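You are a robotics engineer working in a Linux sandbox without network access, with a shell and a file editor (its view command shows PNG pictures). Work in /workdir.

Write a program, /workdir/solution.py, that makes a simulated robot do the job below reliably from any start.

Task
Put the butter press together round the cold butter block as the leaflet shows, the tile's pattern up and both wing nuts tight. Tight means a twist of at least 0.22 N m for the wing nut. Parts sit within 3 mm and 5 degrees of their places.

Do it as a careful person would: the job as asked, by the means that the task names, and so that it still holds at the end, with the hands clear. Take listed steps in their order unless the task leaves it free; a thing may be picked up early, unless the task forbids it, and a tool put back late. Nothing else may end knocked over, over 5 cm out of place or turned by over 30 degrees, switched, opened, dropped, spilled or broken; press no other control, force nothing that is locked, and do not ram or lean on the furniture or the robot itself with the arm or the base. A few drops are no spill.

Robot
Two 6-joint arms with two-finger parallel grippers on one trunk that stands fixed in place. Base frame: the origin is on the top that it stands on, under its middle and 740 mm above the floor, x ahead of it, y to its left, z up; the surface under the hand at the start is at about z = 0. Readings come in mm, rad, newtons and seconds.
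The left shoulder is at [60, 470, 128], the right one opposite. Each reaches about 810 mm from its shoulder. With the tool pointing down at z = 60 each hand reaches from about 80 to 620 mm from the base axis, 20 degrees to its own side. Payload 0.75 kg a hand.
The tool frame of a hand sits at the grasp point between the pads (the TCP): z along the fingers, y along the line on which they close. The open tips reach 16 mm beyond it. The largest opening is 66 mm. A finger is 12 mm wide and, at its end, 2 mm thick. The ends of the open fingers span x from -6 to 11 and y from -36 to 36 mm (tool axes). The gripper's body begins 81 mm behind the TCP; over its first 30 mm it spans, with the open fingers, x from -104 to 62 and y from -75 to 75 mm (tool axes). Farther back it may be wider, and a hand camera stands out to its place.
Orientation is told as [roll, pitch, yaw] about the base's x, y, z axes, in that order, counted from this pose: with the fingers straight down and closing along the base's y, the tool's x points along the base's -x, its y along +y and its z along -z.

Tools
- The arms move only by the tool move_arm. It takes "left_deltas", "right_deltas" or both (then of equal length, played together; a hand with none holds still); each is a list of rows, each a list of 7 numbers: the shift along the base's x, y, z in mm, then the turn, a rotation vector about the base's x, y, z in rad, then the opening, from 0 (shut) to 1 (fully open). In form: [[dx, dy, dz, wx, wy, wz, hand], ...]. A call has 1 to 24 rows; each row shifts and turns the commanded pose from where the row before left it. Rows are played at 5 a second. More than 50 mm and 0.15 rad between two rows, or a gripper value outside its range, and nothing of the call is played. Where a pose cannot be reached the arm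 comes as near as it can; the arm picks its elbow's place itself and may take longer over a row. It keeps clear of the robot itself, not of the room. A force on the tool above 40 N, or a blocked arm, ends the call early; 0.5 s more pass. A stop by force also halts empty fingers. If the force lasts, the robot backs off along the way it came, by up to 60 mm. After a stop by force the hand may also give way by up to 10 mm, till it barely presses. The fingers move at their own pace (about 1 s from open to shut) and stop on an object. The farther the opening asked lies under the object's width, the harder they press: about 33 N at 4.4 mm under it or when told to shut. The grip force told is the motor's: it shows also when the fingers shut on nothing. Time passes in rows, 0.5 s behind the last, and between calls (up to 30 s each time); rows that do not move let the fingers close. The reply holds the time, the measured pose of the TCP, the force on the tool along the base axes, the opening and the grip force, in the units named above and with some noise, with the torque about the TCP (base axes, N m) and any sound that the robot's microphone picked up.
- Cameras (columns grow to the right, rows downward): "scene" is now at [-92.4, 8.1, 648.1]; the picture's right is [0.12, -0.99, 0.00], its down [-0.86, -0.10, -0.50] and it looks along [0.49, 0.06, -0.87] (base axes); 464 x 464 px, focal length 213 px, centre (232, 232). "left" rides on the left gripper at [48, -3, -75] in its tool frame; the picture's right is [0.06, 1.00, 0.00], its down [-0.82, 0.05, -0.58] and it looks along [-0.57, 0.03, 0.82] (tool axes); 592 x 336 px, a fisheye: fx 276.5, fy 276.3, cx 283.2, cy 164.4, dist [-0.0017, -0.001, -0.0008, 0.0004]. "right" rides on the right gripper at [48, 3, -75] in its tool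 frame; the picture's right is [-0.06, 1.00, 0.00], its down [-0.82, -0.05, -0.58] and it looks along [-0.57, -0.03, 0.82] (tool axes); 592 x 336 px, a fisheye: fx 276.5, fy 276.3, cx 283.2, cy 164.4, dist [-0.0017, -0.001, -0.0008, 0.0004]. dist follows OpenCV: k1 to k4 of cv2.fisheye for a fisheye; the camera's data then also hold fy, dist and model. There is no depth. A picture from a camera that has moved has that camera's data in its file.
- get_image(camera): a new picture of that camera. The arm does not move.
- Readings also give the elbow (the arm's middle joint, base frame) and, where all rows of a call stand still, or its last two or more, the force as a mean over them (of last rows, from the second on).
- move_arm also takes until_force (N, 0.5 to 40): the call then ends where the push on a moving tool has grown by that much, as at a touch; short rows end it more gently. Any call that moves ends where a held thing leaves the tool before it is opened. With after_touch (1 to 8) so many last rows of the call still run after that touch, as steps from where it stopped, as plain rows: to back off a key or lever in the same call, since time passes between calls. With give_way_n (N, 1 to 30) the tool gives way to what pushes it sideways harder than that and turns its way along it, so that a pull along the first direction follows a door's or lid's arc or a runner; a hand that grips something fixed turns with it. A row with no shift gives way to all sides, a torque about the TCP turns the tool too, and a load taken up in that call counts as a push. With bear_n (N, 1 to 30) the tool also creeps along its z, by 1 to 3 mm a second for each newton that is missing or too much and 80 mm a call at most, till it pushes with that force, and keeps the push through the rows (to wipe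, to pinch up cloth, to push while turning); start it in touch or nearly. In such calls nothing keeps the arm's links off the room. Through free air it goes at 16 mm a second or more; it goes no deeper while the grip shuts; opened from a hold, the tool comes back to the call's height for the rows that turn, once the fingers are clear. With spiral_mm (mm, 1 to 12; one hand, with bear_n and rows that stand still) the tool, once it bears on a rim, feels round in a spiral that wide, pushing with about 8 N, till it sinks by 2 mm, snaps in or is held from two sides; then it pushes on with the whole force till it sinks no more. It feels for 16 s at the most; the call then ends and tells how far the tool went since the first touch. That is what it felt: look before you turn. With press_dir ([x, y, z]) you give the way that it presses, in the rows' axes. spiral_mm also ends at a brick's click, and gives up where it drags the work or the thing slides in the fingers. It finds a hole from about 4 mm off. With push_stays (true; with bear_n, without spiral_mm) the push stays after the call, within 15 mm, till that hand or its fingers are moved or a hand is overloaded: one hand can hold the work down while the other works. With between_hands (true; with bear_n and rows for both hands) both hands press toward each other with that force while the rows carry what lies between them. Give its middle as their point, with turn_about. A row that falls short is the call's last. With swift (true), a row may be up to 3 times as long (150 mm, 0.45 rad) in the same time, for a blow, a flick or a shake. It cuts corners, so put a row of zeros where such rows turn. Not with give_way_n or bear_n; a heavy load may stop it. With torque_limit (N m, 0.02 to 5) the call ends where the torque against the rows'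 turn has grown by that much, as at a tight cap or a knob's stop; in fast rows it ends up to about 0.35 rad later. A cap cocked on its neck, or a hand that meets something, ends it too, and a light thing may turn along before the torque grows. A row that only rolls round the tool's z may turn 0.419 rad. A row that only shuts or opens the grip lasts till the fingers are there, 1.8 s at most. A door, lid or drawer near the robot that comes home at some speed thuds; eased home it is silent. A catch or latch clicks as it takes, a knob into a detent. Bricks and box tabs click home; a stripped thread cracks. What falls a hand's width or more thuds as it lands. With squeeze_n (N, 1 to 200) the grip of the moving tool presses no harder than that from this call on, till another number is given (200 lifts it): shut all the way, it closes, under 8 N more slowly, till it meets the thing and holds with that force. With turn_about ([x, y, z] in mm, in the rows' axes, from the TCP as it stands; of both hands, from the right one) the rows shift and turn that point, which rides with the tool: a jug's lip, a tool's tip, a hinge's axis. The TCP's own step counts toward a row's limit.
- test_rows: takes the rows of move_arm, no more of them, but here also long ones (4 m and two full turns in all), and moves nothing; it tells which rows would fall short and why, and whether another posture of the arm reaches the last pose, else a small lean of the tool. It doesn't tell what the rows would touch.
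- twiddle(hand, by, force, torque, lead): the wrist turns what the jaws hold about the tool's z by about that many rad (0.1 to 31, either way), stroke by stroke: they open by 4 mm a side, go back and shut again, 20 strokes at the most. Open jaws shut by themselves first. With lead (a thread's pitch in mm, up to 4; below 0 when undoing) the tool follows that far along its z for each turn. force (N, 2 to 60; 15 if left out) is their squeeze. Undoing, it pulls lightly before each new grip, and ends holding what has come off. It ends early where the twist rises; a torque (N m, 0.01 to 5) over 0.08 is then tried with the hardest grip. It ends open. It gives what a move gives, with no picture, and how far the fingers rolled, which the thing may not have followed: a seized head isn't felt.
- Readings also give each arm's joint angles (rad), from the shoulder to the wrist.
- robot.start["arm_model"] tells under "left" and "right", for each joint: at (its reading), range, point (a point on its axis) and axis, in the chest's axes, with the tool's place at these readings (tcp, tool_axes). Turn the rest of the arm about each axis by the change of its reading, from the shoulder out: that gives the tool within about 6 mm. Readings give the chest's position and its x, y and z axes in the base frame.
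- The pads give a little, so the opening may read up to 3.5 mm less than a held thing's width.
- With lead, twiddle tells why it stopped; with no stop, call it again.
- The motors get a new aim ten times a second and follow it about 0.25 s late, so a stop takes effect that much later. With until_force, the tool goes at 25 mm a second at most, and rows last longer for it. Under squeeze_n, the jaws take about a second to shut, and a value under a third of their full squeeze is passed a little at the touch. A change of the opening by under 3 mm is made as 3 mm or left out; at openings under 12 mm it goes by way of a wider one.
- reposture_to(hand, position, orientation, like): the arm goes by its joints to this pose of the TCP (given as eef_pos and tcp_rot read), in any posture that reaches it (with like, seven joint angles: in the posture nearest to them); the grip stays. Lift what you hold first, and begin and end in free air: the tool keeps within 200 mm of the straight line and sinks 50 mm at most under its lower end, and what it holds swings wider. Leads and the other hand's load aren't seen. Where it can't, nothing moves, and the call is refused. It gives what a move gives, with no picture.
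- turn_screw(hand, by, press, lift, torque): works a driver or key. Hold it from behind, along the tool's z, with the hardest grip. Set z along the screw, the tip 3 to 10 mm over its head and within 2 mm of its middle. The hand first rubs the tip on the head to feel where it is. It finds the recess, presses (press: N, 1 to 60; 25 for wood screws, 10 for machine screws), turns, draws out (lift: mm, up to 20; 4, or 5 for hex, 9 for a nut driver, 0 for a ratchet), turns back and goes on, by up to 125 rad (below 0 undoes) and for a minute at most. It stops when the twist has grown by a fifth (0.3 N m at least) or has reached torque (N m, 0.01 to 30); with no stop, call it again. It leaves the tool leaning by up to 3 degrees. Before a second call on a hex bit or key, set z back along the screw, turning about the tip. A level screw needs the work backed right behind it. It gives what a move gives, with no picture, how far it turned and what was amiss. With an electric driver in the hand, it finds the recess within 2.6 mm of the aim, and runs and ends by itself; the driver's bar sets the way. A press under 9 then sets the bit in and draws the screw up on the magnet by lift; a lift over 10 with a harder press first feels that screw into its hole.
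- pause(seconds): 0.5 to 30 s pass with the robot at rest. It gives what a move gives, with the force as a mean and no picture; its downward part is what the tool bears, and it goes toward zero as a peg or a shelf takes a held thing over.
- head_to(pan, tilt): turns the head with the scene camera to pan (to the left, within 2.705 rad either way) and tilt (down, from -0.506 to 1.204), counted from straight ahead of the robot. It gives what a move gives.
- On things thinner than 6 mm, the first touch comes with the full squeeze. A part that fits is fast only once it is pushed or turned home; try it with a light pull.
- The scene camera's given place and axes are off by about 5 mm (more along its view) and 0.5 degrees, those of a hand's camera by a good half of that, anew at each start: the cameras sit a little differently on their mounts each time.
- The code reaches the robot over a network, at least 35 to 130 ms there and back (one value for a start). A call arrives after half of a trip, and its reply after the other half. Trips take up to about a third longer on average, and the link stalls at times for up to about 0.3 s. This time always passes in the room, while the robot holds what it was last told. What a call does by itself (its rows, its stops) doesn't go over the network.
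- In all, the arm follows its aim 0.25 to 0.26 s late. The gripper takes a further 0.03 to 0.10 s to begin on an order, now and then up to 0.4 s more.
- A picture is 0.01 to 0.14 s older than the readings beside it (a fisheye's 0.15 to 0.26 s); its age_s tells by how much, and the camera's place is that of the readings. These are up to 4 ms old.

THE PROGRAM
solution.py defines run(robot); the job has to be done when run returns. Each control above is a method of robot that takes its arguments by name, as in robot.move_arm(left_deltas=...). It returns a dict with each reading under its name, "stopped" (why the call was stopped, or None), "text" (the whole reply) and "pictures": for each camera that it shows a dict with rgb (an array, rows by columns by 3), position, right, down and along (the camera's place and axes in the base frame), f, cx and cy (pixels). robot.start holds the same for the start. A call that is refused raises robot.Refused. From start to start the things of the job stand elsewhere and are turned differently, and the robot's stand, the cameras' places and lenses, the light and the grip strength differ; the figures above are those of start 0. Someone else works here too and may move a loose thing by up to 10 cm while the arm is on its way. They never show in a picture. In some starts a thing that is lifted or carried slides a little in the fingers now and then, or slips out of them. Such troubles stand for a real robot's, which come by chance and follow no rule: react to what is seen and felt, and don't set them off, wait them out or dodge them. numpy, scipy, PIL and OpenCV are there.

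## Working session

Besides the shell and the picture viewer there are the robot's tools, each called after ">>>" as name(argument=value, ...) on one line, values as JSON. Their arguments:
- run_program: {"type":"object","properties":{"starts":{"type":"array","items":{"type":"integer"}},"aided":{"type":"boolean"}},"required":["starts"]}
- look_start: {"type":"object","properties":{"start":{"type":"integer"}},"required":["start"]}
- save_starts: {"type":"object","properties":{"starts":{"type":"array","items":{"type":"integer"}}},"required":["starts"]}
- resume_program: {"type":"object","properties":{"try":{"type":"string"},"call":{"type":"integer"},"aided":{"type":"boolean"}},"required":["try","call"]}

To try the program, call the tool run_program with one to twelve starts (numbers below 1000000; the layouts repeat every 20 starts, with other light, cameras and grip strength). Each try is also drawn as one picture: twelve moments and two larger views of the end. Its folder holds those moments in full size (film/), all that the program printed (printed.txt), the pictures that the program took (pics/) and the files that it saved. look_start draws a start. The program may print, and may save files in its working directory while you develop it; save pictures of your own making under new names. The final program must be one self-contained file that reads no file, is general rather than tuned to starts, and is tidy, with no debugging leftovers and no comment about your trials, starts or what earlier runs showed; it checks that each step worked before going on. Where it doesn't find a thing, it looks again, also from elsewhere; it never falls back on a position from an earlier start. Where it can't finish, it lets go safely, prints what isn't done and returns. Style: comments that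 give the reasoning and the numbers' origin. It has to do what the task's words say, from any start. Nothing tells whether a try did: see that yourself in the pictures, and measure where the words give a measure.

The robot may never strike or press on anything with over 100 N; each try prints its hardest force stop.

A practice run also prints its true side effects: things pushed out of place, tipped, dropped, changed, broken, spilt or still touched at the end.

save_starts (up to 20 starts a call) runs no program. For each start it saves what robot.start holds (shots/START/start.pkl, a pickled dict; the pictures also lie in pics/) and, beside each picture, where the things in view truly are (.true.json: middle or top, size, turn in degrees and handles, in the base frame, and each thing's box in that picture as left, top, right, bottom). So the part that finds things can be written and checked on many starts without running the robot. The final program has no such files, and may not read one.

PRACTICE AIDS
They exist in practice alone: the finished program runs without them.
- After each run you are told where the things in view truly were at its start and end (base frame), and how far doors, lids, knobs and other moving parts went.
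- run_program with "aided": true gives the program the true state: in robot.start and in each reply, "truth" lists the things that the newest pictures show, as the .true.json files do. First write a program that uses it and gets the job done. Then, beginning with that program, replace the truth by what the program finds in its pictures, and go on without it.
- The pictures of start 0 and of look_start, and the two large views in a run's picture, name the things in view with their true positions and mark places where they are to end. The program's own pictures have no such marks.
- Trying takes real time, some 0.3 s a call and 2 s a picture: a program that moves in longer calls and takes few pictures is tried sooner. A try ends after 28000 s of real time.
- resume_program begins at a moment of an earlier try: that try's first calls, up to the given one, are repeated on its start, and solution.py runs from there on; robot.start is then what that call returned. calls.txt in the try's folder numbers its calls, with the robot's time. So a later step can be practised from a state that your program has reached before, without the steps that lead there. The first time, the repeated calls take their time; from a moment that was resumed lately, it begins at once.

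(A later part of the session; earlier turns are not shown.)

```bash
cd /workdir; cat dev/p5_table.py
```

```text
from p4_hand import *  # DEV

# ---------------------------------------------------------------------------
# The table: where things are, and where there is room
# ---------------------------------------------------------------------------

# Views (x, y outward, yaw toward the middle, lean) in which a hand sees every
# spot of its half of the table, and of the middle, at least twice.
VIEWS = [(150, 410, 1.2, -0.3), (190, 370, -0.1, -0.3), (370, 390, -0.6, -0.3), (430, 360, -0.5, -0.3),
         (320, 300, -0.8, -0.3), (280, 200, 0.0, -0.3), (360, 150, 1.0, -0.3), (320, 130, 1.8, -0.3),
         (230, 110, 1.2, -0.3), (250, 160, 0.7, 0.3)]
# The post that carries the head, and points that fill the gripper's room.
POST = np.array([(27 * np.cos(a), 27 * np.sin(a), z) for a in np.arange(16) * np.pi / 8 for z in range(0, 450, 15)])
GRIPPER = np.mgrid[-100:70:20, -70:71:20, -200:20:20].reshape(3, -1).T
GRIPPER = GRIPPER[gripper_depth(GRIPPER, FULL_OPENING) > 0]

# The doubt about the base's pose when a hand comes to it in a new posture.
ROUGHLY = (0.01, 0.01, 0.01, 3, 3, 2)

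# A pose for the tool with its cost, the width that it meets there, its opening
# on the way, the pose of the part that it takes, and whether it has to feel
# for the ground.
Grip = namedtuple("Grip", "cost tool width opening place low", defaults=[0, FULL_OPENING, None, False])


def grid(hand, cell, first=-160):
    """Points on the table, from beyond its middle to a hand's own side."""
    ys = np.sort(hand.outward * np.arange(first, 600, cell))
    return np.stack(np.meshgrid(np.arange(40, 640, cell), ys, 0.0, indexing="ij"), -1)[:, :, 0]


def fit_freely(picture, shape, guess, doubt):
    """A fit that owes nothing to its guess."""
    return fit([picture], shape, search([picture], shape, guess, doubt).place, ANY_POSE)


def best_views(pictures, shape, place, count=4):
    """The pictures that show the most of a shape at a pose."""
    worth = {picture: picture.outline(shape, place)[3] / distance(picture.camera, place) ** 2 for picture in pictures}
    return sorted(pictures, key=worth.get)[-count:]


class Table:
    def __init__(self, robot):
        self.robot, readings = robot, dict(robot.start)
        self.hands = self.right, self.left = [Hand(robot, side, readings) for side in ("right", "left")]
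        self.mats, self.leaflet = [], None
        self.loose, self.placed = [], []
        # Spots where a kind was thought to be, and was not.
        self.blanks = []
        # Where a part went astray last.
        self.astray = np.zeros(3)
        self.random = np.random.default_rng(0)

    def other(self, hand):
        return self.left if hand is self.right else self.right

    def hand_for(self, kind):
        return self.left if kind.side == "left" else self.right

    # -- Room ---------------------------------------------------------------

    def ground(self, points):
        """The height of the table, or of a mat, under points."""
        on = [np.all(np.abs(apply(inv(mat), points)[..., :2]) < MAT.half[:2] + 1.5, -1) for mat in self.mats]
        return MAT_TOP * np.any(on, 0)

    def things(self, hand, but=None):
        """The shape and pose of the base and of all parts that are not held."""
        return ([(BASE, hand.base)] + [(part.kind.shape, hand.base @ part.place) for part in self.placed if part is not but]
                + [(part.kind.shape, part.place) for part in self.loose if part is not but])

    def obstacles(self, hand, but=None):
        """Points of all that a hand must keep clear of."""
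        return np.vstack([apply(place, shape.points[::2]) for shape, place in self.things(hand, but)]
                         + [apply(self.leaflet, CARD), POST, apply(self.other(hand).tool, GRIPPER)])

    def trouble(self, hand, tool, opening, obstacles):
        """How much speaks against a pose: up to 5 is nothing to worry about."""
        depth = gripper_depth(apply(inv(tool), obstacles), opening).max()
        corners = apply(tool, BODY_CORNERS)
        depth = max(depth, 5 - np.min(corners[:, 2] - self.ground(corners)))
        return hand.strain(tool) + 2 * max(depth + 5, 0) + 10 * max(depth, 0)

    def choose(self, hand, grips, but=None):
        """The best of some grips, with its trouble added to its cost."""
        obstacles, best = self.obstacles(hand, but), Grip(np.inf, None)
        for grip in sorted(grips, key=lambda grip: grip.cost):
            if grip.cost < best.cost:
                cost = grip.cost + self.trouble(hand, grip.tool, grip.opening, obstacles)
                best = grip._replace(cost=cost) if cost < best.cost else best
        return best

    def go(self, hand, goal, opening=None):
        """Travels to a pose, as low as 15 mm of room all round allows, so that
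        a load that slips has no long fall."""
        obstacles = self.obstacles(hand)

        def is_clear(tool):
            clear = gripper_depth(apply(inv(tool), obstacles), FULL_OPENING).max() < -15
            if hand.held:
                shape = hand.held.shape
                beyond = np.abs(apply(inv(tool @ hand.grip), obstacles) - shape.middle) - shape.half
                clear &= beyond.max(1).min() > 15
            return clear

        # The boards stand 72 mm high; no loose part is higher, wherever it is.
        height = next((height for height in (90, 125)
                       if all(is_clear(hand.true(aim)) for aim in hand.route(goal, height)[1])), CLEAR_HEIGHT)
        hand.travel(goal, opening, height)

    # -- The first look round -----------------------------------------------

    def view(self, hand, x, y, yaw, lean, vary):
        """Goes to a survey view, or to one somewhat off it."""
        x, y, z, yaw = np.array([x, y, 240, yaw]) + vary * self.random.uniform(-1, 1, 4) * (25, 25, 20, 0.3)
        hand.travel(shift(x, y * hand.outward, z) @ pointing_down(-yaw * hand.outward, lean), FULL_OPENING)

    def sight_base(self, hand, pictures):
        """Sightings of the base. Each one betters the hand's calibration, and
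        with that the guess for the next."""
        hits = [(*scan([picture], BASE, np.eye(4), grid(hand, 4), 1)[0], picture) for picture in pictures]
        views = []
        for _, place, picture in sorted(hits, key=lambda hit: -hit[0]):
            if not views:
                # Both hands must mean the same end of it.
                if self.other(hand).base is not None and (inv(self.other(hand).base) @ place)[0, 0] < 0:
                    place = place @ turn(z=np.pi)
                found = fit_freely(picture, BASE, place, [0.04, 0.04, 0.03, 5, 5, 8])
            else:
                found = fit_freely(picture, BASE, hand.base, [0.015, 0.015, 0.025, 7, 7, 3])
            if found.score > 0.6 and found.share > 0.3:
                views.append(sighting(picture, BASE, found))
                hand.base, = calibrate([hand], [(BASE, views)])
                hand.update(pictures)
        log("base", hand.side, len(views))
        return views

    def sight_mat(self, hand, pictures):
        (_, place), = scan(pictures, MAT, np.eye(4), grid(hand, 4, 140), 1)
        place = search(best_views(pictures, MAT, place), MAT, place, [0.005, 0.005, 0.03, 4, 4, 2]).place
        fits = {picture: fit_freely(picture, MAT, place, [0.005, 0.005, 0.005, 2, 2, 2]) for picture in pictures}
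        return [sighting(picture, MAT, found) for picture, found in fits.items() if found.score > 0.6 and found.share > 0.3]

    def survey(self):
        """Calibrates both hands on the base and the mats, and finds all things."""
        pictures, base, mats = {}, [], []
        for hand in self.hands:
            hand.park()
        for hand in self.hands:
            for vary in (0, 1, 1):
                pictures[hand] = []
                for view in VIEWS:
                    self.view(hand, *view, vary)
                    pictures[hand].append(hand.snap())
                hand.park()
                hand.find_mount(pictures[hand])
                views, mat = self.sight_base(hand, pictures[hand]), self.sight_mat(hand, pictures[hand])
                if len(views) > 1 and len(mat) > 1:
                    break
            else:
                raise Mishap(f"the {hand.side} hand does not find the base and its mat")
            base += views
            mats.append((MAT, mat))
        base, *self.mats = calibrate(self.hands, [(BASE, base), *mats])
        for hand in self.hands:
            hand.base = base
            hand.update(pictures[hand])
        # The leaflet faces the robot from some 200 mm behind the base.
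        guess = shift(x=base[0, 3] + 195)
        views = best_views(sum(pictures.values(), []), LEAFLET, guess, 5)
        found = search(views, LEAFLET, guess, [0.001, 0.001, 0.02, 35, 45, 0.1], 8, 40000)
        self.leaflet = found.place
        log("leaflet", found.score, mm(found.place), "base", mm(base), *[(hand.offsets * 1e3).round() for hand in self.hands])
        for hand in self.hands:
            self.find(hand, pictures[hand], [kind for kind in KINDS if self.hand_for(kind) is hand])

    # -- Finding parts ------------------------------------------------------

    def missing(self, kind):
        held = sum(hand.held is kind for hand in self.hands)
        return len(kind.seats) - held - sum(part.kind is kind for part in self.loose + self.placed)

    def find(self, hand, pictures, kinds, fallen=False):
        """Looks in pictures for the missing parts of some kinds. All that is
        known is blanked out of them, and the largest parts come first."""
        ground = grid(hand, 2)
        ground[..., 2] = self.ground(ground)

        def blank(points):
            for picture in pictures:
                picture.free = picture.cover(points)

        blank(apply(self.leaflet, CARD))
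        for shape, place in self.things(hand):
            blank(apply(place, shape.points[shape.points[:, 2] < 70]))
        for kind in sorted(filter(self.missing, kinds), key=lambda kind: -kind.shape.half.max()):
            shape, count = kind.shape, self.missing(kind)
            rests = [rest for rest, _ in kind.rests][:None if fallen or shape in (COLLAR, NUT) else 1]
            fits = []
            for rest in rests:
                for _, place in scan(pictures, shape, rest, ground, count + 2, min(kind.alike(rest), 2), kind.tint):
                    # A mat's edge tilts a part that lies across it.
                    tilt = min(6 / shape.half[0], 0.12)
                    found = search(best_views(pictures, shape, place), shape, place, [tilt, tilt, 0.06, 2, 2, 2], 2, 3000)
                    part = Part(kind, found.place)
                    blanks = sum(other is kind and np.linalg.norm(spot - part.middle) < 20 for other, spot in self.blanks)
                    fits.append((found.score * min(found.share / 0.6, 1) - 0.15 * blanks, part))
            for score, part in sorted(fits, key=lambda pair: -pair[0]):
                apart = all(np.linalg.norm(part.middle - other.middle) > 22 for other in self.loose)
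                # From so far off, a part shows less plainly than from near by.
                if self.missing(kind) and apart and score > kind.plain - 0.15:
                    log(" found", kind.name, score, part.middle.round(), slope(part.place), DEV.truth(part))
                    self.loose.append(part)
                    blank(part.points)

    def look_for(self, kind):
        """Looks round again till a part of a kind is found, first with the
        hand and the views that are nearest to where it was last."""
        count, near = self.missing(kind), self.astray
        for hand in sorted(self.hands, key=lambda hand: np.linalg.norm(hand.shoulder - near)) * 2:
            self.other(hand).park()
            pictures = []
            for view in sorted(VIEWS, key=lambda view: np.hypot(view[0] - near[0], view[1] * hand.outward - near[1])):
                self.view(hand, *view, vary=1)
                pictures.append(hand.look())
                if len(pictures) in (5, len(VIEWS)):
                    self.find(hand, pictures, [kind], fallen=True)
                    if self.missing(kind) < count:
                        return
        raise Mishap(f"a {kind.name} is nowhere to be seen")

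    def look_at(self, hand, part, before=None):
        """Goes to where a hand sees a part obliquely and with little in the
        way, from another side than in a picture before."""
        shape, things = part.kind.shape, self.things(hand, part)
        rise = max(part.points[:, 2].max() - part.middle[2] + 45, 55)
        views = []
        for yaw, lean in product(np.arange(16) * np.pi / 8, (0, 0.3, 0.6)):
            tool = shift(*part.middle) @ pointing_down(yaw, lean) @ shift(20, 0, -17 - rise)
            eye = (tool @ hand.mount)[:3, 3]
            points = apply(part.place, shape.edges(apply(inv(part.place), eye))[0][::4])
            hidden = np.any([other.hides(apply(inv(place), points), apply(inv(place), eye)) for other, place in things], 0)
            alike = 20 * max(np.cos(heading(tool) - heading(before.read)) + 0.2, 0) if before else 0
            views.append(Grip(lean + 20 * hidden.mean() + alike, tool))
        self.go(hand, self.choose(hand, views).tool, FULL_OPENING)

    def inspect(self, hand, part):
        """Finds just how a loose part lies, from near by and from two sides."""
        kind, shape, pictures = part.kind, part.kind.shape, []
        for _ in range(2):
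            self.look_at(hand, part, *pictures)
            pictures.append(hand.look())
            pictures[-1].others = self.things(hand, part)
        tilt = min(4 / shape.half[0], 0.12)
        found = search(pictures, shape, part.place, [tilt, tilt, tilt, 4, 4, 3])
        if shape in (COLLAR, NUT) or found.score < kind.plain:
            turns = [spin @ rest for rest, _ in kind.rests
                     for spin in ring(16 // kind.alike(rest) + 1, 2 * np.pi / kind.alike(rest))]
            found = best_of([found, orient(pictures, shape, part.middle, turns, [0.12, 0.12, 0.12, 5, 5, 4])])
        for picture in pictures: DEV.draw(self, picture, shape, found.place)  # DEV
        log(" seen", found.score, (apply(found.place, shape.middle) - part.middle).round(), "slope", slope(found.place), DEV.truth(Part(kind, found.place)))
        if found.score < kind.plain:
            self.lose(part)
        part.place = found.place
        # A slope is an error of the fit if the ground is even, or if it is slight.
        if slope(part.place) < (0.35 if np.ptp(self.ground(part.points)) == 0 else 2.5 / shape.half[0]):
            part.place = shift(*part.middle) @ turn(z=heading(part.place)) @ shift(*-shape.middle)

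    def lose(self, part):
        self.loose.remove(part)
        self.blanks.append((part.kind, part.middle))
        self.astray = part.middle
        raise Mishap(f"the {part.kind.name} is not where it was")

    # -- Looking at the press -----------------------------------------------

    def load(self, hand):
        """The pose of what a hand holds, counted from the base."""
        return inv(hand.base) @ hand.tool @ hand.grip

    def hide(self, picture, but=None):
        """Tells a picture what stands in the way, all but a part, the base's
        shape or the load of a hand."""
        base = picture.hand.base
        picture.others = [(part.kind.shape, base @ part.place) for part in self.placed if part is not but]
        picture.others += [(hand.held.shape, base @ self.load(hand)) for hand in self.hands if hand.held and hand is not but]
        picture.others += [(BASE, base)] * (but is not BASE)
        return picture

    def see_base(self, hand, doubt=(0.006, 0.006, 0.008, 2, 2, 1.5)):
        """Takes a picture, and from it where the base is for this hand."""
        picture = self.hide(hand.look(), BASE)
        found = search([picture], BASE, hand.base, doubt)
        for widen in (4, 10):
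            if found.score < 0.6:
                rough = search([picture], BASE, hand.base, np.multiply(doubt, [1, 1, widen, widen, widen, 1]), 8)
                moved = search([picture], BASE, rough.place, doubt)
                found = moved if moved.score > found.score + 0.12 else found
        if found.score < 0.6 or distance(found.place, hand.base) > 4: log("  base", hand.side, found.score, mm(inv(hand.base) @ found.place))  # DEV
        DEV.draw(self, picture, BASE, found.place)  # DEV
        if found.score < 0.38:
            raise Mishap("the base is not where it was")
        hand.base = found.place
        return picture

    def find_base(self, hand):
        """Looks for the base from above, wherever it may have got to."""
        self.other(hand).park()
        for view in VIEWS[:4:-1]:
            self.view(hand, *view, vary=1)
            picture = hand.look()
            for _, place in [(0, hand.base)] + scan([picture], BASE, np.eye(4), grid(hand, 4), 2):
                place = place @ turn(z=np.pi * ((inv(hand.base) @ place)[0, 0] < 0))
                picture.others = [(part.kind.shape, place @ part.place) for part in self.placed]
                found = search([picture], BASE, place, [0.01, 0.01, 0.04, 5, 5, 2])
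                if found.score > 0.62 and found.share > 0.2:
                    self.base_moved(hand, found.place)
                    return
        raise Mishap("the base is nowhere to be seen")

    def base_moved(self, hand, place):
        self.other(hand).base = flat(place @ inv(hand.base) @ self.other(hand).base)
        hand.base = place
```

```bash
cd /workdir; sed -n 1,290p dev/p6_job.py
```

```text
from p5_table import *  # DEV

# ---------------------------------------------------------------------------
# The job
# ---------------------------------------------------------------------------

ATTEMPTS = 8
# A push of 2 N finds a rim, and is too light to turn a part in the fingers.
FEEL = dict(bear_n=2.0, press_dir=[0, 0, -1])
# A full grip on the very edge of a part shoots it away like a pip.
GENTLE = 12
# The offsets across the wiggle, in mm, at which a part is tried in turn.
ACROSS = (0, -1.2, 1.5, 0, 3, -2.2, 1.5, 0)
# The fingers turn a nut by its hub. Once that slips, they catch its wings.
ON_HUB = tips(x=-4, z=4)


class Job(Table):

    # -- Sliding the base to where both arms reach all of it ----------------

    def awkward(self, base):
        """Beyond 520 mm from its shoulder a hand can hardly point down, and
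        the gripper needs room between the near rod and the post."""
        far = [np.linalg.norm((base @ seat)[:2, 3] - self.hand_for(kind).shoulder[:2]) - 520
               for kind in KINDS for seat in kind.seats]
        near = [135 - np.linalg.norm(apply(base, (i * ROD_X, 0, 0))[:2]) for i in BOTH]
        return np.sum(np.square(np.maximum(far + near + near, 0))) / 50

    def plan_slide(self):
        """The hand, its grip, and the poses of the base on a clear way to the
        best free spot; nothing if that is hardly better than where it is."""
        start = flat(self.right.base)
        points = np.vstack([part.points[::3] for part in self.loose] + [apply(mat, MAT.points) for mat in self.mats]
                           + [apply(self.leaflet, CARD[CARD[:, 2] < 30]), POST[POST[:, 2] < 10]])

        def crowded(base):
            room = np.max(np.abs(apply(inv(base), points)[:, :2]) - BASE.half[:2], 1).min()
            return max(18 - room, 0) ** 2 / 10

        goal = min((shift(x, y) @ turn(z=yaw) for x, y, yaw in product(
            range(200, 251, 10), range(-10, 61, 10), np.arange(-0.5, 0, 0.1))),
            key=lambda base: self.awkward(base) + crowded(base))
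        log("slide", self.awkward(start), "->", self.awkward(goal), crowded(goal), mm(goal))
        if self.awkward(start) < self.awkward(goal) + 15:
            return None
        plans = []
        for detour, flip in product(np.linspace(0, 1, 100), ring(2)):
            x, y, yaw = detour * self.random.uniform(-1, 1, 3) * (70, 70, 0.7)
            via = shift(x, y) @ between(start, goal @ flip, 0.5) @ turn(z=yaw)
            path = []
            for a, b in ((start, via), (via, goal @ flip)):
                count = int(max(distance(a, b) / 12, abs(heading(inv(a) @ b)) / 0.08)) + 1
                path += [between(a, b, (i + 1) / count) for i in range(count)]
            plans.append((len(path) / 3 + sum(map(crowded, path)), path))
        cost, path = min(plans, key=lambda plan: plan[0])
        # The fingers go into the two slots, leaning so that the body passes the rods.
        hand, grip = min(product(self.hands, [flip @ tips(z=23, lean=0.19) for flip in ring(2)]),
                         key=lambda pair: max(pair[0].strain(base @ pair[1]) for base in [start, *path]))
        log(" plan", cost, len(path), hand.side, max(hand.strain(base @ grip) for base in [start, *path]))
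        return hand, grip, path

    def slide_base(self):
        for _ in range(3):
            plan = self.plan_slide()
            if plan is None:
                break
            self.drag(*plan)
        for hand in self.hands:
            hand.base = hand.base @ turn(z=np.pi * (hand.base[0, 0] < 0))
        if self.awkward(self.right.base) > 150:
            raise Mishap("the base does not come within reach")

    def drag(self, hand, grip, path):
        self.other(hand).park()
        self.go(hand, shift(z=45) @ hand.base @ grip, 62)
        self.see_base(hand)
        if distance(hand.base, path[0]) > 30:
            raise Mishap("the base has been moved")
        hand.settle(shift(z=14) @ hand.base @ grip, within=1, tries=3)
        hand.play([hand.command(shift(z=-1.5) @ hand.base @ grip)], pace=5, still=2)
        log(" at grip", mm(inv(hand.base @ grip) @ hand.tool), hand.force)
        hand.play([], 0, still=6, squeeze_n=200)
        hand.aim, grip = hand.read(), inv(hand.base) @ hand.tool
        # The soft arm trails by up to 50 mm, so the command takes a lead. In z
        # the lead takes a little of the base's weight.
        lead, now = np.zeros(4), hand.base
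        for wanted in path + path[-1:] * 3:
            if hand.width < 50:
                break
            lead[2] += np.clip(0.4 * (hand.force[2] + 5), -3, 4)
            hand.play([hand.command(shift(*lead[:3]) @ wanted @ turn(z=lead[3]) @ grip)], pace=8, still=1)
            now = hand.tool @ inv(grip)
            lead += 0.6 * np.r_[wanted[:2, 3] - now[:2, 3], 0, heading(inv(now) @ wanted)]
        log(" dragged", mm(inv(wanted) @ now), lead, hand.force, hand.width)
        self.base_moved(hand, flat(now))
        hand.play([hand.command(shift(z=3) @ hand.base @ grip)], pace=10, still=2)
        hand.play([], 62, still=4)
        hand.slide((0, 0, 60), FULL_OPENING, pace=8)
        # The base slips in the fingers, by up to 0.2 rad and 15 mm.
        before = hand.base
        for doubt in ([0.001, 0.001, 0.12, 10, 6, 0.1], [0.01, 0.01, 0.02, 3, 3, 1.5]):
            self.see_base(hand, doubt)
        seen, hand.base = hand.base, before
        self.base_moved(hand, seen)
        log(" base now", mm(seen), DEV.truth(None))

    # -- Taking a part ------------------------------------------------------

    def above_ground(self, tool, *widths):
        """A pose, raised as far as the fingertips need while they close."""
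        corners = apply(tool, [finger(TIP_CORNERS, side, width) for side in BOTH for width in widths])
        return shift(z=max(np.max(self.ground(corners) + 0.5 - corners[..., 2]), 0)) @ tool

    def final_grips(self, part):
        """Grips that take a part the way it is put in."""
        kind = part.kind
        if slope(part.place) < 0.8:
            for spin in ring(kind.symmetry):
                tool = part.place @ spin @ kind.grip
                raised = self.above_ground(tool, kind.width, kind.opening)
                yield Grip(distance(tool, raised) + 10 * abs(tool[2, 1]), raised, kind.width, kind.opening, part.place @ spin)

    def turning_grips(self, part, urge):
        """Grips that pinch a part at some lean, to set it down at another. The
        greater the urge, the more it counts that this gets it nearer to upright."""
        kind, leans = part.kind, np.arange(-0.9, 0.91, 0.1)
        ups = np.array([pointing_down(0, lean)[2, :3] for lean in leans])
        for ends in apply(part.place, np.reshape(kind.pinches, (-1, 2, 3))):
            for a, b in (ends, ends[::-1]):
                width = np.linalg.norm(b - a)
                x, y, z = (b - a) / width
                for roll, lean in product([0, z / 2, z], leans) if abs(z) < 0.45 else ():
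                    # The tips' lower corner goes 8 mm below the pinch, if it can.
                    attitude = turn(z=np.arctan2(-x, y)) @ turn(x=roll) @ pointing_down(0, lean)
                    tool = shift(*(a + b) / 2 - (0, 0, 8)) @ attitude @ shift(-4 - np.clip(10 * lean, -5, 5), 0, -17)
                    raised = self.above_ground(tool, width, width + 5)
                    depth = 9.5 - distance(tool, raised) - abs(z - roll) * width / 2
                    left_to_do = np.min(kind.unrest(ups @ (inv(tool) @ part.place)[:3, :3]) + 3 * leans ** 2)
                    yield Grip(max(4 - depth, 0) ** 2 / 2 + 8 * abs(z - roll) + urge * left_to_do + lean ** 2,
                               raised, width, width + kind.room, part.place, depth < 5)

    def grasp(self, hand, part, grip):
        kind, shape = part.kind, part.kind.shape
        self.go(hand, shift(z=32) @ grip.tool, min(grip.opening + 10, FULL_OPENING))
        hand.settle(shift(z=20) @ grip.tool, within=1.5, tries=3)
        # A last look from the very posture of the grip. It tells little of depth.
        picture = hand.look()
        picture.others = self.things(hand, part)
        found = search([picture], shape, grip.place, [0.01, 0.01, 0.01, 1.5, 1.5, 1.5])
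        DEV.draw(self, picture, shape, found.place)  # DEV
        moved = shift(*(apply(found.place, shape.middle) - part.middle) * (1, 1, 0.5))
        log(" near", found.score, moved[:3, 3])
        if found.score < kind.plain - 0.1:
            self.lose(part)
        part.place, tool = moved @ grip.place, moved @ grip.tool
        hand.play(hand.line(hand.aim, hand.command(tool)), grip.opening, pace=8, still=2, until_force=18)
        if grip.low:
            hand.play([], grip.width + 5, still=2)
            hand.play([], still=3, **FEEL)
            hand.slide((0, 0, 2), still=0)
        at = mm(inv(tool) @ hand.tool)  # DEV
        hand.play([], 0, still=8, squeeze_n=min(kind.squeeze, GENTLE) if grip.low else kind.squeeze)
        log(" shut", hand.width, at, hand.force)
        if abs(hand.width + 1 - grip.width) > 5:
            raise Mishap(f"the fingers did not close on the {kind.name}")
        self.loose.remove(part)
        hand.held, hand.grip, hand.span = kind, inv(tool) @ part.place, hand.width
        hand.hold(inv(hand.tool) @ part.place)
        hand.rise(35)

    def lay_down(self, hand):
        """Sets the load down on a free spot of a mat: upright if the arm can
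        lean far enough, else lying across the arm, ready for the next grip."""
        kind, shape = hand.held, hand.held.shape
        picture = hand.look()
        found = search([picture], shape, hand.tool @ hand.grip, [0.06, 0.06, 0.06, 2, 2, 2])
        DEV.draw(self, picture, shape, found.place)  # DEV
        log(" in hand", found.score, mm(inv(hand.tool @ hand.grip) @ found.place))
        if found.score > 0.55:
            hand.grip = inv(hand.tool) @ found.place
        obstacles = self.obstacles(hand)[:, :2]
        spot = max((apply(mat, (x, y, MAT_TOP)) for mat in self.mats for x, y in product(range(-80, 81, 20), repeat=2)),
                   key=lambda spot: min(np.linalg.norm(obstacles - spot[:2], axis=1).min(), 130)
                   - 0.3 * abs(np.linalg.norm(spot - hand.shoulder) - 370))
        outward, opening, grips = (spot - hand.shoulder)[:2], hand.width + 2 + kind.room, []
        for yaw, lean in product(np.arange(16) * np.pi / 8, np.arange(-1, 1.01, 0.04)):
            part = Part(kind, pointing_down(yaw, lean) @ hand.grip)
            down = shift(*spot - (*part.middle[:2], part.points[:, 2].min()))
            tool = self.above_ground(down @ pointing_down(yaw, lean), hand.width, opening)
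            cost = kind.unrest(part.place[2, :3]) + 5 * abs(part.place[:2, 2] @ outward) / np.linalg.norm(outward)
            grips.append(Grip(cost + distance(tool, down), tool, hand.width, opening))
        cost, tool, *_ = self.choose(hand, grips)
        part = Part(kind, tool @ hand.grip)
        log(" lay", cost, spot, "slope", slope(part.place), "lean", np.arcsin(-tool[2, 0]))
        self.go(hand, shift(z=25) @ tool)
        hand.settle(shift(z=10) @ tool, within=2, tries=2)
        hand.held = None
        self.loose.append(part)
        hand.play([hand.command(shift(z=-0.5) @ tool)], pace=4, still=2)
        hand.play([], hand.width + 8, still=5)
        hand.play([], opening, still=2)
        hand.rise(40)
        return part

    def pick(self, hand, part):
        """Takes a part the way it is put in, turning it over first if need be."""
        for regrips in range(5):
            self.inspect(hand, part)
            final = self.choose(hand, self.final_grips(part), part)
            turning = self.choose(hand, self.turning_grips(part, 1 + regrips) if final.cost > 10 else [], part)
            log(" grips", final.cost, turning.cost, turning.width, turning.low)
            if min(final.cost, turning.cost) > 60:
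                break
            if final.cost < turning.cost + 10:
                return self.grasp(hand, part, final)
            self.grasp(hand, part, turning)
            part = self.lay_down(hand)
        raise Mishap(f"there is no grip on the {part.kind.name}")

    # -- Putting a part in --------------------------------------------------

    def watch(self, hand):
        """Brings a hand to where it sees the press obliquely, from its side."""
        views = [Grip(10 * abs(angle - 0.95), flat(hand.base) @ turn(z=-angle * hand.outward) @ tips(x=-185, z=60, lean=0.7))
                 for angle in (0.75, 0.95, 1.15)]
        view = self.choose(hand, views).tool
        if distance(hand.tool, view) > 20:
            self.go(hand, view, FULL_OPENING)
            hand.slide((0, 0, 0))
            self.see_base(hand, ROUGHLY)

    def measure(self, hand):
        """Sees where the base is, and how the load sits in the fingers. A
        hand's own camera sees the boards edge on, so the other one helps."""
        kind = hand.held
        if hand.has_lost():
            raise Mishap(f"the {kind.name} has slipped")
        picture = self.see_base(hand, [0.002, 0.002, 0.006, 1.5, 1.5, 0.5])
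        if not kind.own_eye:
            picture = self.see_base(self.other(hand))
            mask_fingers(picture, picture.hand.base @ inv(hand.base) @ hand.tool, hand.width)
        # The pads centre the load, so the doubt lies in the plane between them.
        base, doubt = picture.hand.base, np.array([0.006, 0.06, 0.006, 3, 0.3, 2])
        found = search([self.hide(picture, hand)], kind.shape, base @ self.load(hand), doubt)
        if found.score < 0.65:
            slid = search([picture], kind.shape, base @ self.load(hand), 3 * doubt, 8)
            found = slid if slid.score > found.score + 0.1 else found
        DEV.draw(self, picture, kind.shape, found.place)  # DEV
        grip = inv(hand.tool) @ hand.base @ inv(base) @ found.place
        log(" held", found.score, found.share, mm(inv(hand.grip) @ grip))
        if found.score > kind.plain and found.share > 0.2:
            hand.hold(grip)

    def over(self, hand, seat):
        """The load's pose, counted from its seat."""
        return inv(seat) @ self.load(hand)

    def feel_in(self, hand, seat, lean, sweep):
        """Rests the leaning load on the rim and wiggles it till it sinks. The
        wiggle is wider than the arm's play, and sets it upright on the way."""
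        kind = hand.held
        hand.play([], still=4, **FEEL)
        log(" press", mm(self.over(hand, seat)), hand.force)
        foot = flat(hand.base) @ shift(*(inv(hand.base) @ hand.tool @ hand.foot)[:3, 3])
        middle, hand.aim = inv(foot) @ hand.tool, hand.read()

        def height():
            return self.over(hand, seat)[2, 3]

        def wiggle(row, size=1):
            x, y, spin = size * np.sin(2 * np.pi * row / np.array([48, -12, 8]))
            back = lean * np.clip(row / 12 - 1, 0, 1)
            return hand.command(foot @ shift(*sweep * (x, y))
                                @ turn(back[1], -back[0], min(2 / kind.shape.half[0], 0.04) * spin) @ middle)

        row = 0
        trace = []  # DEV
        while height() > kind.loose and row < 32 + 2 * (kind.entry - kind.loose):
            before = height()
            hand.play([wiggle(row + i + 1) for i in range(6)], **FEEL)
            row += 6
            trace.append(f"{height():.1f}({self.over(hand, seat)[0, 3]:.1f},{self.over(hand, seat)[1, 3]:.1f})")  # DEV
            while kind.loose < height() < before - 5:
                before, row = height(), max(row, 24)
                hand.play([wiggle(row, 0)], still=4, **FEEL)
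                trace.append(f"d{height():.1f}")  # DEV
        log("  ", *trace)
        # The arm gives by 1 mm for 2 N; the command comes up by as much.
        hand.play([shift(z=max(hand.force[2], 0) / 2) @ wiggle(24, 0)], pace=3, still=1)
```

```bash
cd /workdir; sed -n 290,500p dev/p6_job.py; cat dev/harness.py dev/lg.py dev/tx.py dev/ed.py dev/mv.py
```

```text
        hand.play([shift(z=max(hand.force[2], 0) / 2) @ wiggle(24, 0)], pace=3, still=1)
        hand.aim = hand.read()

    def put(self, hand, seat):
        kind, obstacles = hand.held, self.obstacles(hand)
        # Outward from the middle of the press, or else toward the shoulder.
        outward = np.where(seat[:2, 3], np.sign(seat[:2, 3]), (-1, hand.outward))
        lean = outward * kind.lean

        def tool_at(seat, height, across=0.0):
            return (hand.base @ shift(*outward * np.add(kind.aside, (0, across)), height) @ shift(*seat[:3, 3])
                    @ turn(-lean[1], lean[0]) @ pose(seat[:3, :3]) @ inv(hand.grip))

        seat = min((seat @ spin for spin in ring(kind.turns)),
                   key=lambda seat: self.trouble(hand, tool_at(seat, kind.loose), kind.width + 4, obstacles))
        # A part that goes down past others keeps off them at first. It does so
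        # along the arm, so that the shoulder need not swing back afterwards.
        along = (hand.base @ seat)[:2, 3] - hand.shoulder[:2]
        passes = kind.hover > kind.entry + 10
        off = shift(*3.5 * passes * np.sign(along @ hand.base[:2, 1] * outward[1]) * along / np.linalg.norm(along))
        self.go(hand, tool_at(seat, kind.hover + 15))
        for across in ACROSS:
            hand.settle(tool_at(seat, kind.hover + 3), within=2, tries=2)
            self.measure(hand)
            hand.settle(off @ tool_at(seat, kind.hover, across), within=0.8)
            if passes:
                for tool in (off @ tool_at(seat, kind.entry + 22, across), tool_at(seat, kind.entry + 4, across)):
                    hand.aim = between(hand.aim, hand.read(), 0.7)
                    hand.play([hand.command(tool)], pace=8, still=2)
            log(" hover", across, mm(self.over(hand, seat)))
            self.feel_in(hand, seat, lean, outward * kind.sweep)
            log(" ->", mm(self.over(hand, seat)))
            # The part may have slid up in the fingers instead of going down.
            if self.over(hand, seat)[2, 3] < kind.loose + 1.5:
                self.measure(hand)
            place = self.over(hand, seat)
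            highest = place[2, 3] + np.abs(place[2, :2]) @ kind.shape.half[:2]
            if highest < kind.loose + 3 and np.hypot(*place[:2, 3]) < (5 if lean.any() else 1.6):
                break
            hand.rise(kind.hover + 3 - place[2, 3])
        else:
            raise Mishap(f"the {kind.name} does not go in")
        # The fingers open wide only when they are clear of the neighbours.
        hand.held, self.astray = None, hand.tool[:3, 3]
        hand.play([], kind.width + 4, still=5)
        hand.rise(18, pace=5)
        hand.slide((0, 0, 30), still=0)
        if not self.sits(hand, kind, seat):
            raise Mishap(f"the {kind.name} is not in its place")

    def sits(self, hand, kind, seat):
        """Whether a part is seen in its seat, if need be from a second side.
        One that is seen beside or above it is noted as loose."""
        pictures, shape = [], kind.shape
        spin = 0.3 if shape is NUT else 0.02
        for _ in range(2):
            self.look_at(hand, Part(kind, hand.base @ seat), *pictures)
            picture = self.hide(self.see_base(hand, ROUGHLY))
            picture.camera = inv(hand.base) @ picture.camera
            picture.others = [(other, inv(hand.base) @ place) for other, place in picture.others]
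            pictures.append(picture)
            found = search(pictures, shape, seat, [0.02, 0.02, spin, 1.5, 1.5, 2])
            if found.score < 0.7:
                high = search(pictures, shape, shift(z=10) @ seat, [0.08, 0.08, max(spin, 0.05), 4, 4, 8], 8)
                found = high if high.score > found.score + 0.1 and high.place[2, 3] > seat[2, 3] - 3 else found
            for picture in pictures: DEV.draw(self, picture, shape, found.place)  # DEV
            miss = inv(seat @ shift(*shape.middle)) @ found.place @ shift(*shape.middle)
            log(" sits", found.score, found.share, mm(miss), DEV.truth(Part(kind, hand.base @ found.place)))
            # A part that has missed its seat rests at least 8 mm higher with
            # one end. Only the butter has nothing to guide it sideways.
            down = miss[2, 3] + np.abs(miss[2, :2]) @ shape.half[:2] < 5 and slope(miss) < 0.15
            if found.score > kind.plain - 0.05 and down and np.hypot(*miss[:2, 3]) < (3.5 if any(kind.sweep) else 2.5):
                self.placed.append(Part(kind, shift(*found.place[:3, 3]) @ turn(z=heading(found.place))))
                return True
        if found.score > kind.plain - 0.05:
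            self.loose.append(Part(kind, hand.base @ found.place))
        return False

    def fit_part(self, kind, seat):
        log("==", kind.name, seat[:2, 3], "call", self.robot.n, "t", self.right.readings["t"])
        hand = self.hand_for(kind)
        if self.missing(kind) and np.linalg.norm(self.astray - (hand.base @ seat)[:3, 3]) < 120:
            # What was lost over its seat may have fallen into it.
            self.other(hand).park()
            if self.sits(hand, kind, seat):
                return
        while self.missing(kind):
            self.look_for(kind)
        # First what lies on the press, then what is nearest.
        part = min((part for part in self.loose if part.kind is kind), key=lambda part: np.linalg.norm(
            part.middle - hand.shoulder) - 1000 * (distance(part.place, hand.base) < 150))
        if np.linalg.norm(part.middle - hand.shoulder) > max(np.linalg.norm(part.middle - self.other(hand).shoulder), 580):
            hand = self.other(hand)
        self.other(hand).park() if kind.own_eye else self.watch(self.other(hand))
        self.pick(hand, part)
        self.put(hand, seat)

    # -- The wing nuts ------------------------------------------------------

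    def see_nut(self, hand, nut, spin):
        """Sees how high a nut is and how it is turned. Returns how far it is
        from where it was, which is how far the base has been dragged."""
        picture, guess = self.hide(hand.look(), nut), hand.base @ nut.place
        found = search([picture], NUT, guess, [0.01, 0.01, spin, 1.5, 1.5, 2])
        if found.score < 0.6:
            wide = orient([picture], NUT, apply(guess, NUT.middle), ring(8, np.pi), [0.02, 0.02, 0.2, 4, 4, 4])
            found = wide if wide.score > found.score + 0.05 else found
        DEV.draw(self, picture, NUT, found.place)  # DEV
        seen = inv(hand.base) @ found.place
        log("  nut", found.score, mm(inv(nut.place) @ seen)[2:], seen[2, 3] - COLLAR_TOP, DEV.truth(Part(nut.kind, found.place)))
        if found.score < 0.45:
            raise Mishap("a wing nut is not seen on its rod")
        drift = found.place[:2, 3] - guess[:2, 3]
        hand.base = shift(*drift) @ hand.base
        nut.place = shift(*nut.place[:2, 3], seen[2, 3]) @ turn(z=heading(seen))
        return drift

    def screw(self, nut, lowest=-4.0):
        """Turns a nut down in half turns till it is tight or at a height."""
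        log("== screw", lowest, "call", self.robot.n, "t", self.right.readings["t"])
        hand = self.hand_for(nut.kind)
        self.other(hand).park()
        self.find_base(hand)
        obstacles, bias = self.obstacles(hand, nut), np.zeros(3)

        def tool_at(wrist):
            tool = shift(*bias) @ hand.base @ nut.place @ ON_HUB
            return tool @ turn(z=wrist - hand.joints(tool)[5])

        def start():
            return end - np.pi + (hand.joints(hand.base @ nut.place @ ON_HUB)[5] - end + 0.3) % np.pi - 0.3

        end = min(np.arange(0.6, 2.7, 0.2), key=lambda end: sum(
            self.trouble(hand, tool_at(end - back), 56, obstacles) for back in np.linspace(0, 3.4, 8)))
        self.go(hand, shift(z=40) @ tool_at(start()), 60)
        self.see_base(hand, ROUGHLY)
        self.see_nut(hand, nut, 0.15)
        hand.settle(shift(z=28) @ tool_at(start()), within=1, tries=3)
        for _ in range(24):
            hand.play([hand.command(tool_at(start()))], 56, pace=8, still=1)
            hand.play([], 0, still=5, squeeze_n=200)
            if abs(hand.width - 16) > 4:
                raise Mishap("the fingers did not close on a wing nut")
            left = (nut.place[2, 3] - COLLAR_TOP - lowest) * 2 * np.pi / PITCH
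            angle, before = min(end - start(), left), hand.tool
            stopped = hand.roll(angle, 0.3 if nut.place[2, 3] > 120 else 0.1, sink=angle * 0.2, torque_limit=0.12)
            turned = (hand.joints(hand.tool) - hand.joints(before))[5]
            log(" stroke", angle, turned, hand.width, hand.force, hand.twist, stopped, bias)
            nut.place = nut.place @ shift(z=-0.2 * turned) @ turn(z=-turned)
            if stopped:
                DEV.save("snug", self)  # DEV
                trace = []
                while hand.twist < DEV.limit and hand.joints(hand.tool)[5] < end + 0.2 and len(trace) < 60:
                    hand.roll(0.05, 0.06, still=2)
                    trace.append(f"{(hand.joints(hand.tool) - hand.joints(before))[5] - turned:.2f}:{hand.twist:.2f}/{hand.width:.1f}{hand.readings.pop('sound', '')}")
                log("  ", *trace)
                stopped = hand.twist >= DEV.limit
                hand.roll(-0.1, 0.06)
            hand.play([], 56, still=4)
            if stopped or angle == left:
                self.see_nut(hand, nut, 0.4)
                break
            hand.roll(start() - hand.joints(hand.tool)[5], 0.4, still=2)
            # A hand that turns beside the rod's axis drags the base along.
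            bias[:2] -= 0.4 * self.see_nut(hand, nut, 0.1)
            hand.aim = between(hand.aim, hand.read(), 0.8)
        hand.rise(35)

    # -- The whole ----------------------------------------------------------

    def recover(self):
        """After a mishap: frees and lifts the hands, and lays down their loads."""
        for hand in self.hands:
            hand.aim = hand.read()
            if hand.held:
                hand.play([], still=5)
            if hand.has_lost():
                hand.held, self.astray = None, hand.tool[:3, 3]
            if not hand.held:
                hand.play([], hand.width + 10, still=4)
            if hand.tool[2, 3] < 170:
                hand.rise(min(170 - hand.tool[2, 3], 80))
        for hand in self.hands:
            if hand.held:
                self.lay_down(hand)

    def persist(self, step, *arguments):
        """Does a step, and does it again after each mishap."""
        for attempt in range(ATTEMPTS):
            try:
                if attempt:
                    self.recover()
                    self.find_base(self.right)
                return step(*arguments)
            except Mishap as mishap:
                print(f"Trouble: {mishap}.")
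        raise Mishap("too many attempts have failed")

    def assemble(self, kinds=KINDS):
        for kind in kinds:
            for seat in kind.seats:
                self.persist(self.fit_part, kind, seat)
                DEV.save(f"{len(self.placed)}", self)  # DEV
        first, second = self.placed[-2:]
        self.persist(self.screw, first, 0.4)
        for nut in (second, first, second):
            self.persist(self.screw, nut)
"""records every call, so that a try can be replayed and examined offline"""
import pickle, sys, io, contextlib, traceback, time, cv2, numpy as np
def pack(o):
    if not isinstance(o,dict) or not o.get('pictures'): return o
    o=dict(o);o['pictures']={c:dict(p,rgb=cv2.imencode('.png',p['rgb'],[cv2.IMWRITE_PNG_COMPRESSION,1])[1]) for c,p in o['pictures'].items()};return o
def unpack(o):
    if not isinstance(o,dict) or not o.get('pictures'): return o
    o=dict(o);o['pictures']={c:dict(p,rgb=cv2.imdecode(p['rgb'],1)) for c,p in o['pictures'].items()};return o
def note(s,o):
    new=o.get('truth') or []
    if new and o.get('pictures'): s.truths=new+[t for t in s.truths if not any(n['name']==t['name'] and (np.linalg.norm(np.subtract(n['centre'],t['centre']))<25 or 'base' in t['name']) for n in new)][:40]
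class Rec:
    def __init__(s,robot):
        s._r=robot;s.spent={};s.start=robot.start;s.Refused=robot.Refused;s._f=open('log.pkl','wb');s.n=0;s.last=robot.start;s.truths=[];note(s,robot.start);s._w(('start',{},pack(robot.start)))
    def _w(s,x): pickle.dump(x,s._f);s._f.flush()
    def __getattr__(s,name):
        def call(**kw):
            s.n+=1
            t=time.time()
            try: o=getattr(s._r,name)(**kw);s.spent[name]=s.spent.get(name,0)+time.time()-t
            except s.Refused as e: s._w((name,kw,('refused',str(e))));raise
            s._w((name,kw,pack(o)));s.last=o;note(s,o);return o
        return call
def load(run):
    out=[]
    with open(run if run.endswith('.pkl') else f'/workdir/runs/{run}/log.pkl','rb') as f:
        while True:
            try: out.append(pickle.load(f))
            except (EOFError,pickle.UnpicklingError): return out
class End(BaseException): pass
class Replay:
    class Refused(Exception): pass
    def __init__(s,run,upto=10**9): s.log=load(run);s.start=unpack(s.log[0][2]);s.n=0;s.upto=upto;s.last=s.start;s.truths=[];note(s,s.start)
    def __getattr__(s,name):
        def call(**kw):
            s.n+=1
            if s.n>=len(s.log) or s.n>s.upto or s.log[s.n][0]!=name: raise End(f'{s.n} {name}')
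            o=s.log[s.n][2]
            if isinstance(o,tuple): raise s.Refused(o[1])
            s.last=o;note(s,o);return unpack(o)
        return call
def go(robot,fn):
    r=Rec(robot);t=time.time()
    with open('out.txt','w',buffering=1) as f, contextlib.redirect_stdout(f):
        try: fn(r)
        except Exception: traceback.print_exc(file=f)
    lines=open('out.txt').read().splitlines()
    print(f'{time.time()-t:.0f}s real, cpu {time.process_time():.0f}, mem {__import__("resource").getrusage(0).ru_maxrss//1024}',sum('Trouble' in l for l in lines),'troubles |',(lines[-1] if lines else '')[:200])

def save(name,robot,obj,kinds):
    class P(pickle.Pickler):
        def persistent_id(s,o):
            if isinstance(o,(Rec,Replay)): return 'robot'
            for i,k in enumerate(kinds):
                if o is k: return str(i)
    with open(f'cp_{name}.pkl','wb') as f: P(f).dump(obj)
    with open('cp.txt','a') as f: print(name,robot.n,file=f)
def restore(run,name,robot,kinds):
    class U(pickle.Unpickler):
        def persistent_load(s,i): return robot if i=='robot' else kinds[int(i)]
    return U(open(f'/workdir/runs/{run}/cp_{name}.pkl','rb')).load()
"""python3 dev/lg.py run first last [side]: the calls of a run"""
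import sys; sys.path.insert(0,'/workdir/dev')
from harness import *
np.set_printoptions(precision=1,suppress=True,linewidth=200)
L=load(sys.argv[1])
for i in range(int(sys.argv[2]),min(int(sys.argv[3])+1,len(L))):
    n,kw,o=L[i]
    if isinstance(o,tuple): print(i,n,o);continue
    s='left' if 'left_deltas' in kw or kw.get('hand')=='left' or kw.get('camera')=='left' else 'right'
    if len(sys.argv)>4 and sys.argv[4] in('left','right'): s=sys.argv[4]
    rows=kw.get(s+'_deltas',[])
    print(i,n[:4],s[0],len(rows),{k:v for k,v in kw.items() if 'deltas' not in k and k!='camera'},'t',o.get('t'),o.get(s+'_eef_pos'),'w',o.get(s+'_gripper_width'),'g',o.get(s+'_grip_force'),'F',o.get(s+'_wrist_force'),o['stopped'] or '',o.get('sound',''))
    if 'text' in sys.argv: print('   ',o['text'][:600])
import sys;sys.path.insert(0,'/workdir/dev')
import harness,numpy as np
np.set_printoptions(precision=2,suppress=True,linewidth=170)
L=harness.load(sys.argv[1])
for n in map(int,sys.argv[2:]):
    name,kw,o=L[n]
    side=[k for k in kw if k.endswith('deltas')]
    print(n,name,{k:v for k,v in kw.items() if not k.endswith('deltas')},[ (k,len(kw[k]),np.sum(kw[k],0)[:6],kw[k][-1][6]) for k in side])
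    if isinstance(o,dict):
        s=side[0][:-7] if side else 'right'
        print('   ',o[s+'_eef_pos'],o[s+'_tcp_rot'],o[s+'_joint angles'],o[s+'_gripper_width'])
        print('   ',[l for l in o['text'].splitlines() if not l.startswith(('left_','right_','t:','chest','head'))])
import sys
def rep(path, old, new):
    s=open(path).read()
    assert s.count(old)==1, (path, s.count(old), old[:70])
    open(path,'w').write(s.replace(old,new))
def span(path, first, nxt, new):
    """replace from the text `first` up to (not including) the text `nxt`"""
    s=open(path).read()
    assert s.count(first)==1,(path,s.count(first),first)
    i=s.index(first); j=s.index(nxt,i+len(first)) if nxt else len(s)
    open(path,'w').write(s[:i]+new+s[j:])
"""python3 dev/mv.py run glob cols scale [x0 y0 x1 y1]: tiles saved debug pictures"""
from dv import *
fs=sorted(f for g in sys.argv[2].split(',') for f in glob.glob(f'/workdir/runs/{sys.argv[1]}/{g}.jpg'));s=float(sys.argv[4]);c=[int(a) for a in sys.argv[5:]]
ims=[cv2.imread(f)[...,::-1] for f in fs];ims=[cv2.resize(i,(1184,672),interpolation=cv2.INTER_CUBIC) for i in ims]
if c: ims=[i[c[1]:c[3],c[0]:c[2]] for i in ims]
tile([cv2.resize(i,None,fx=s,fy=s,interpolation=cv2.INTER_AREA if s<1 else cv2.INTER_CUBIC) for i in ims],int(sys.argv[3]),[os.path.basename(f)[:-4] for f in fs])
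```

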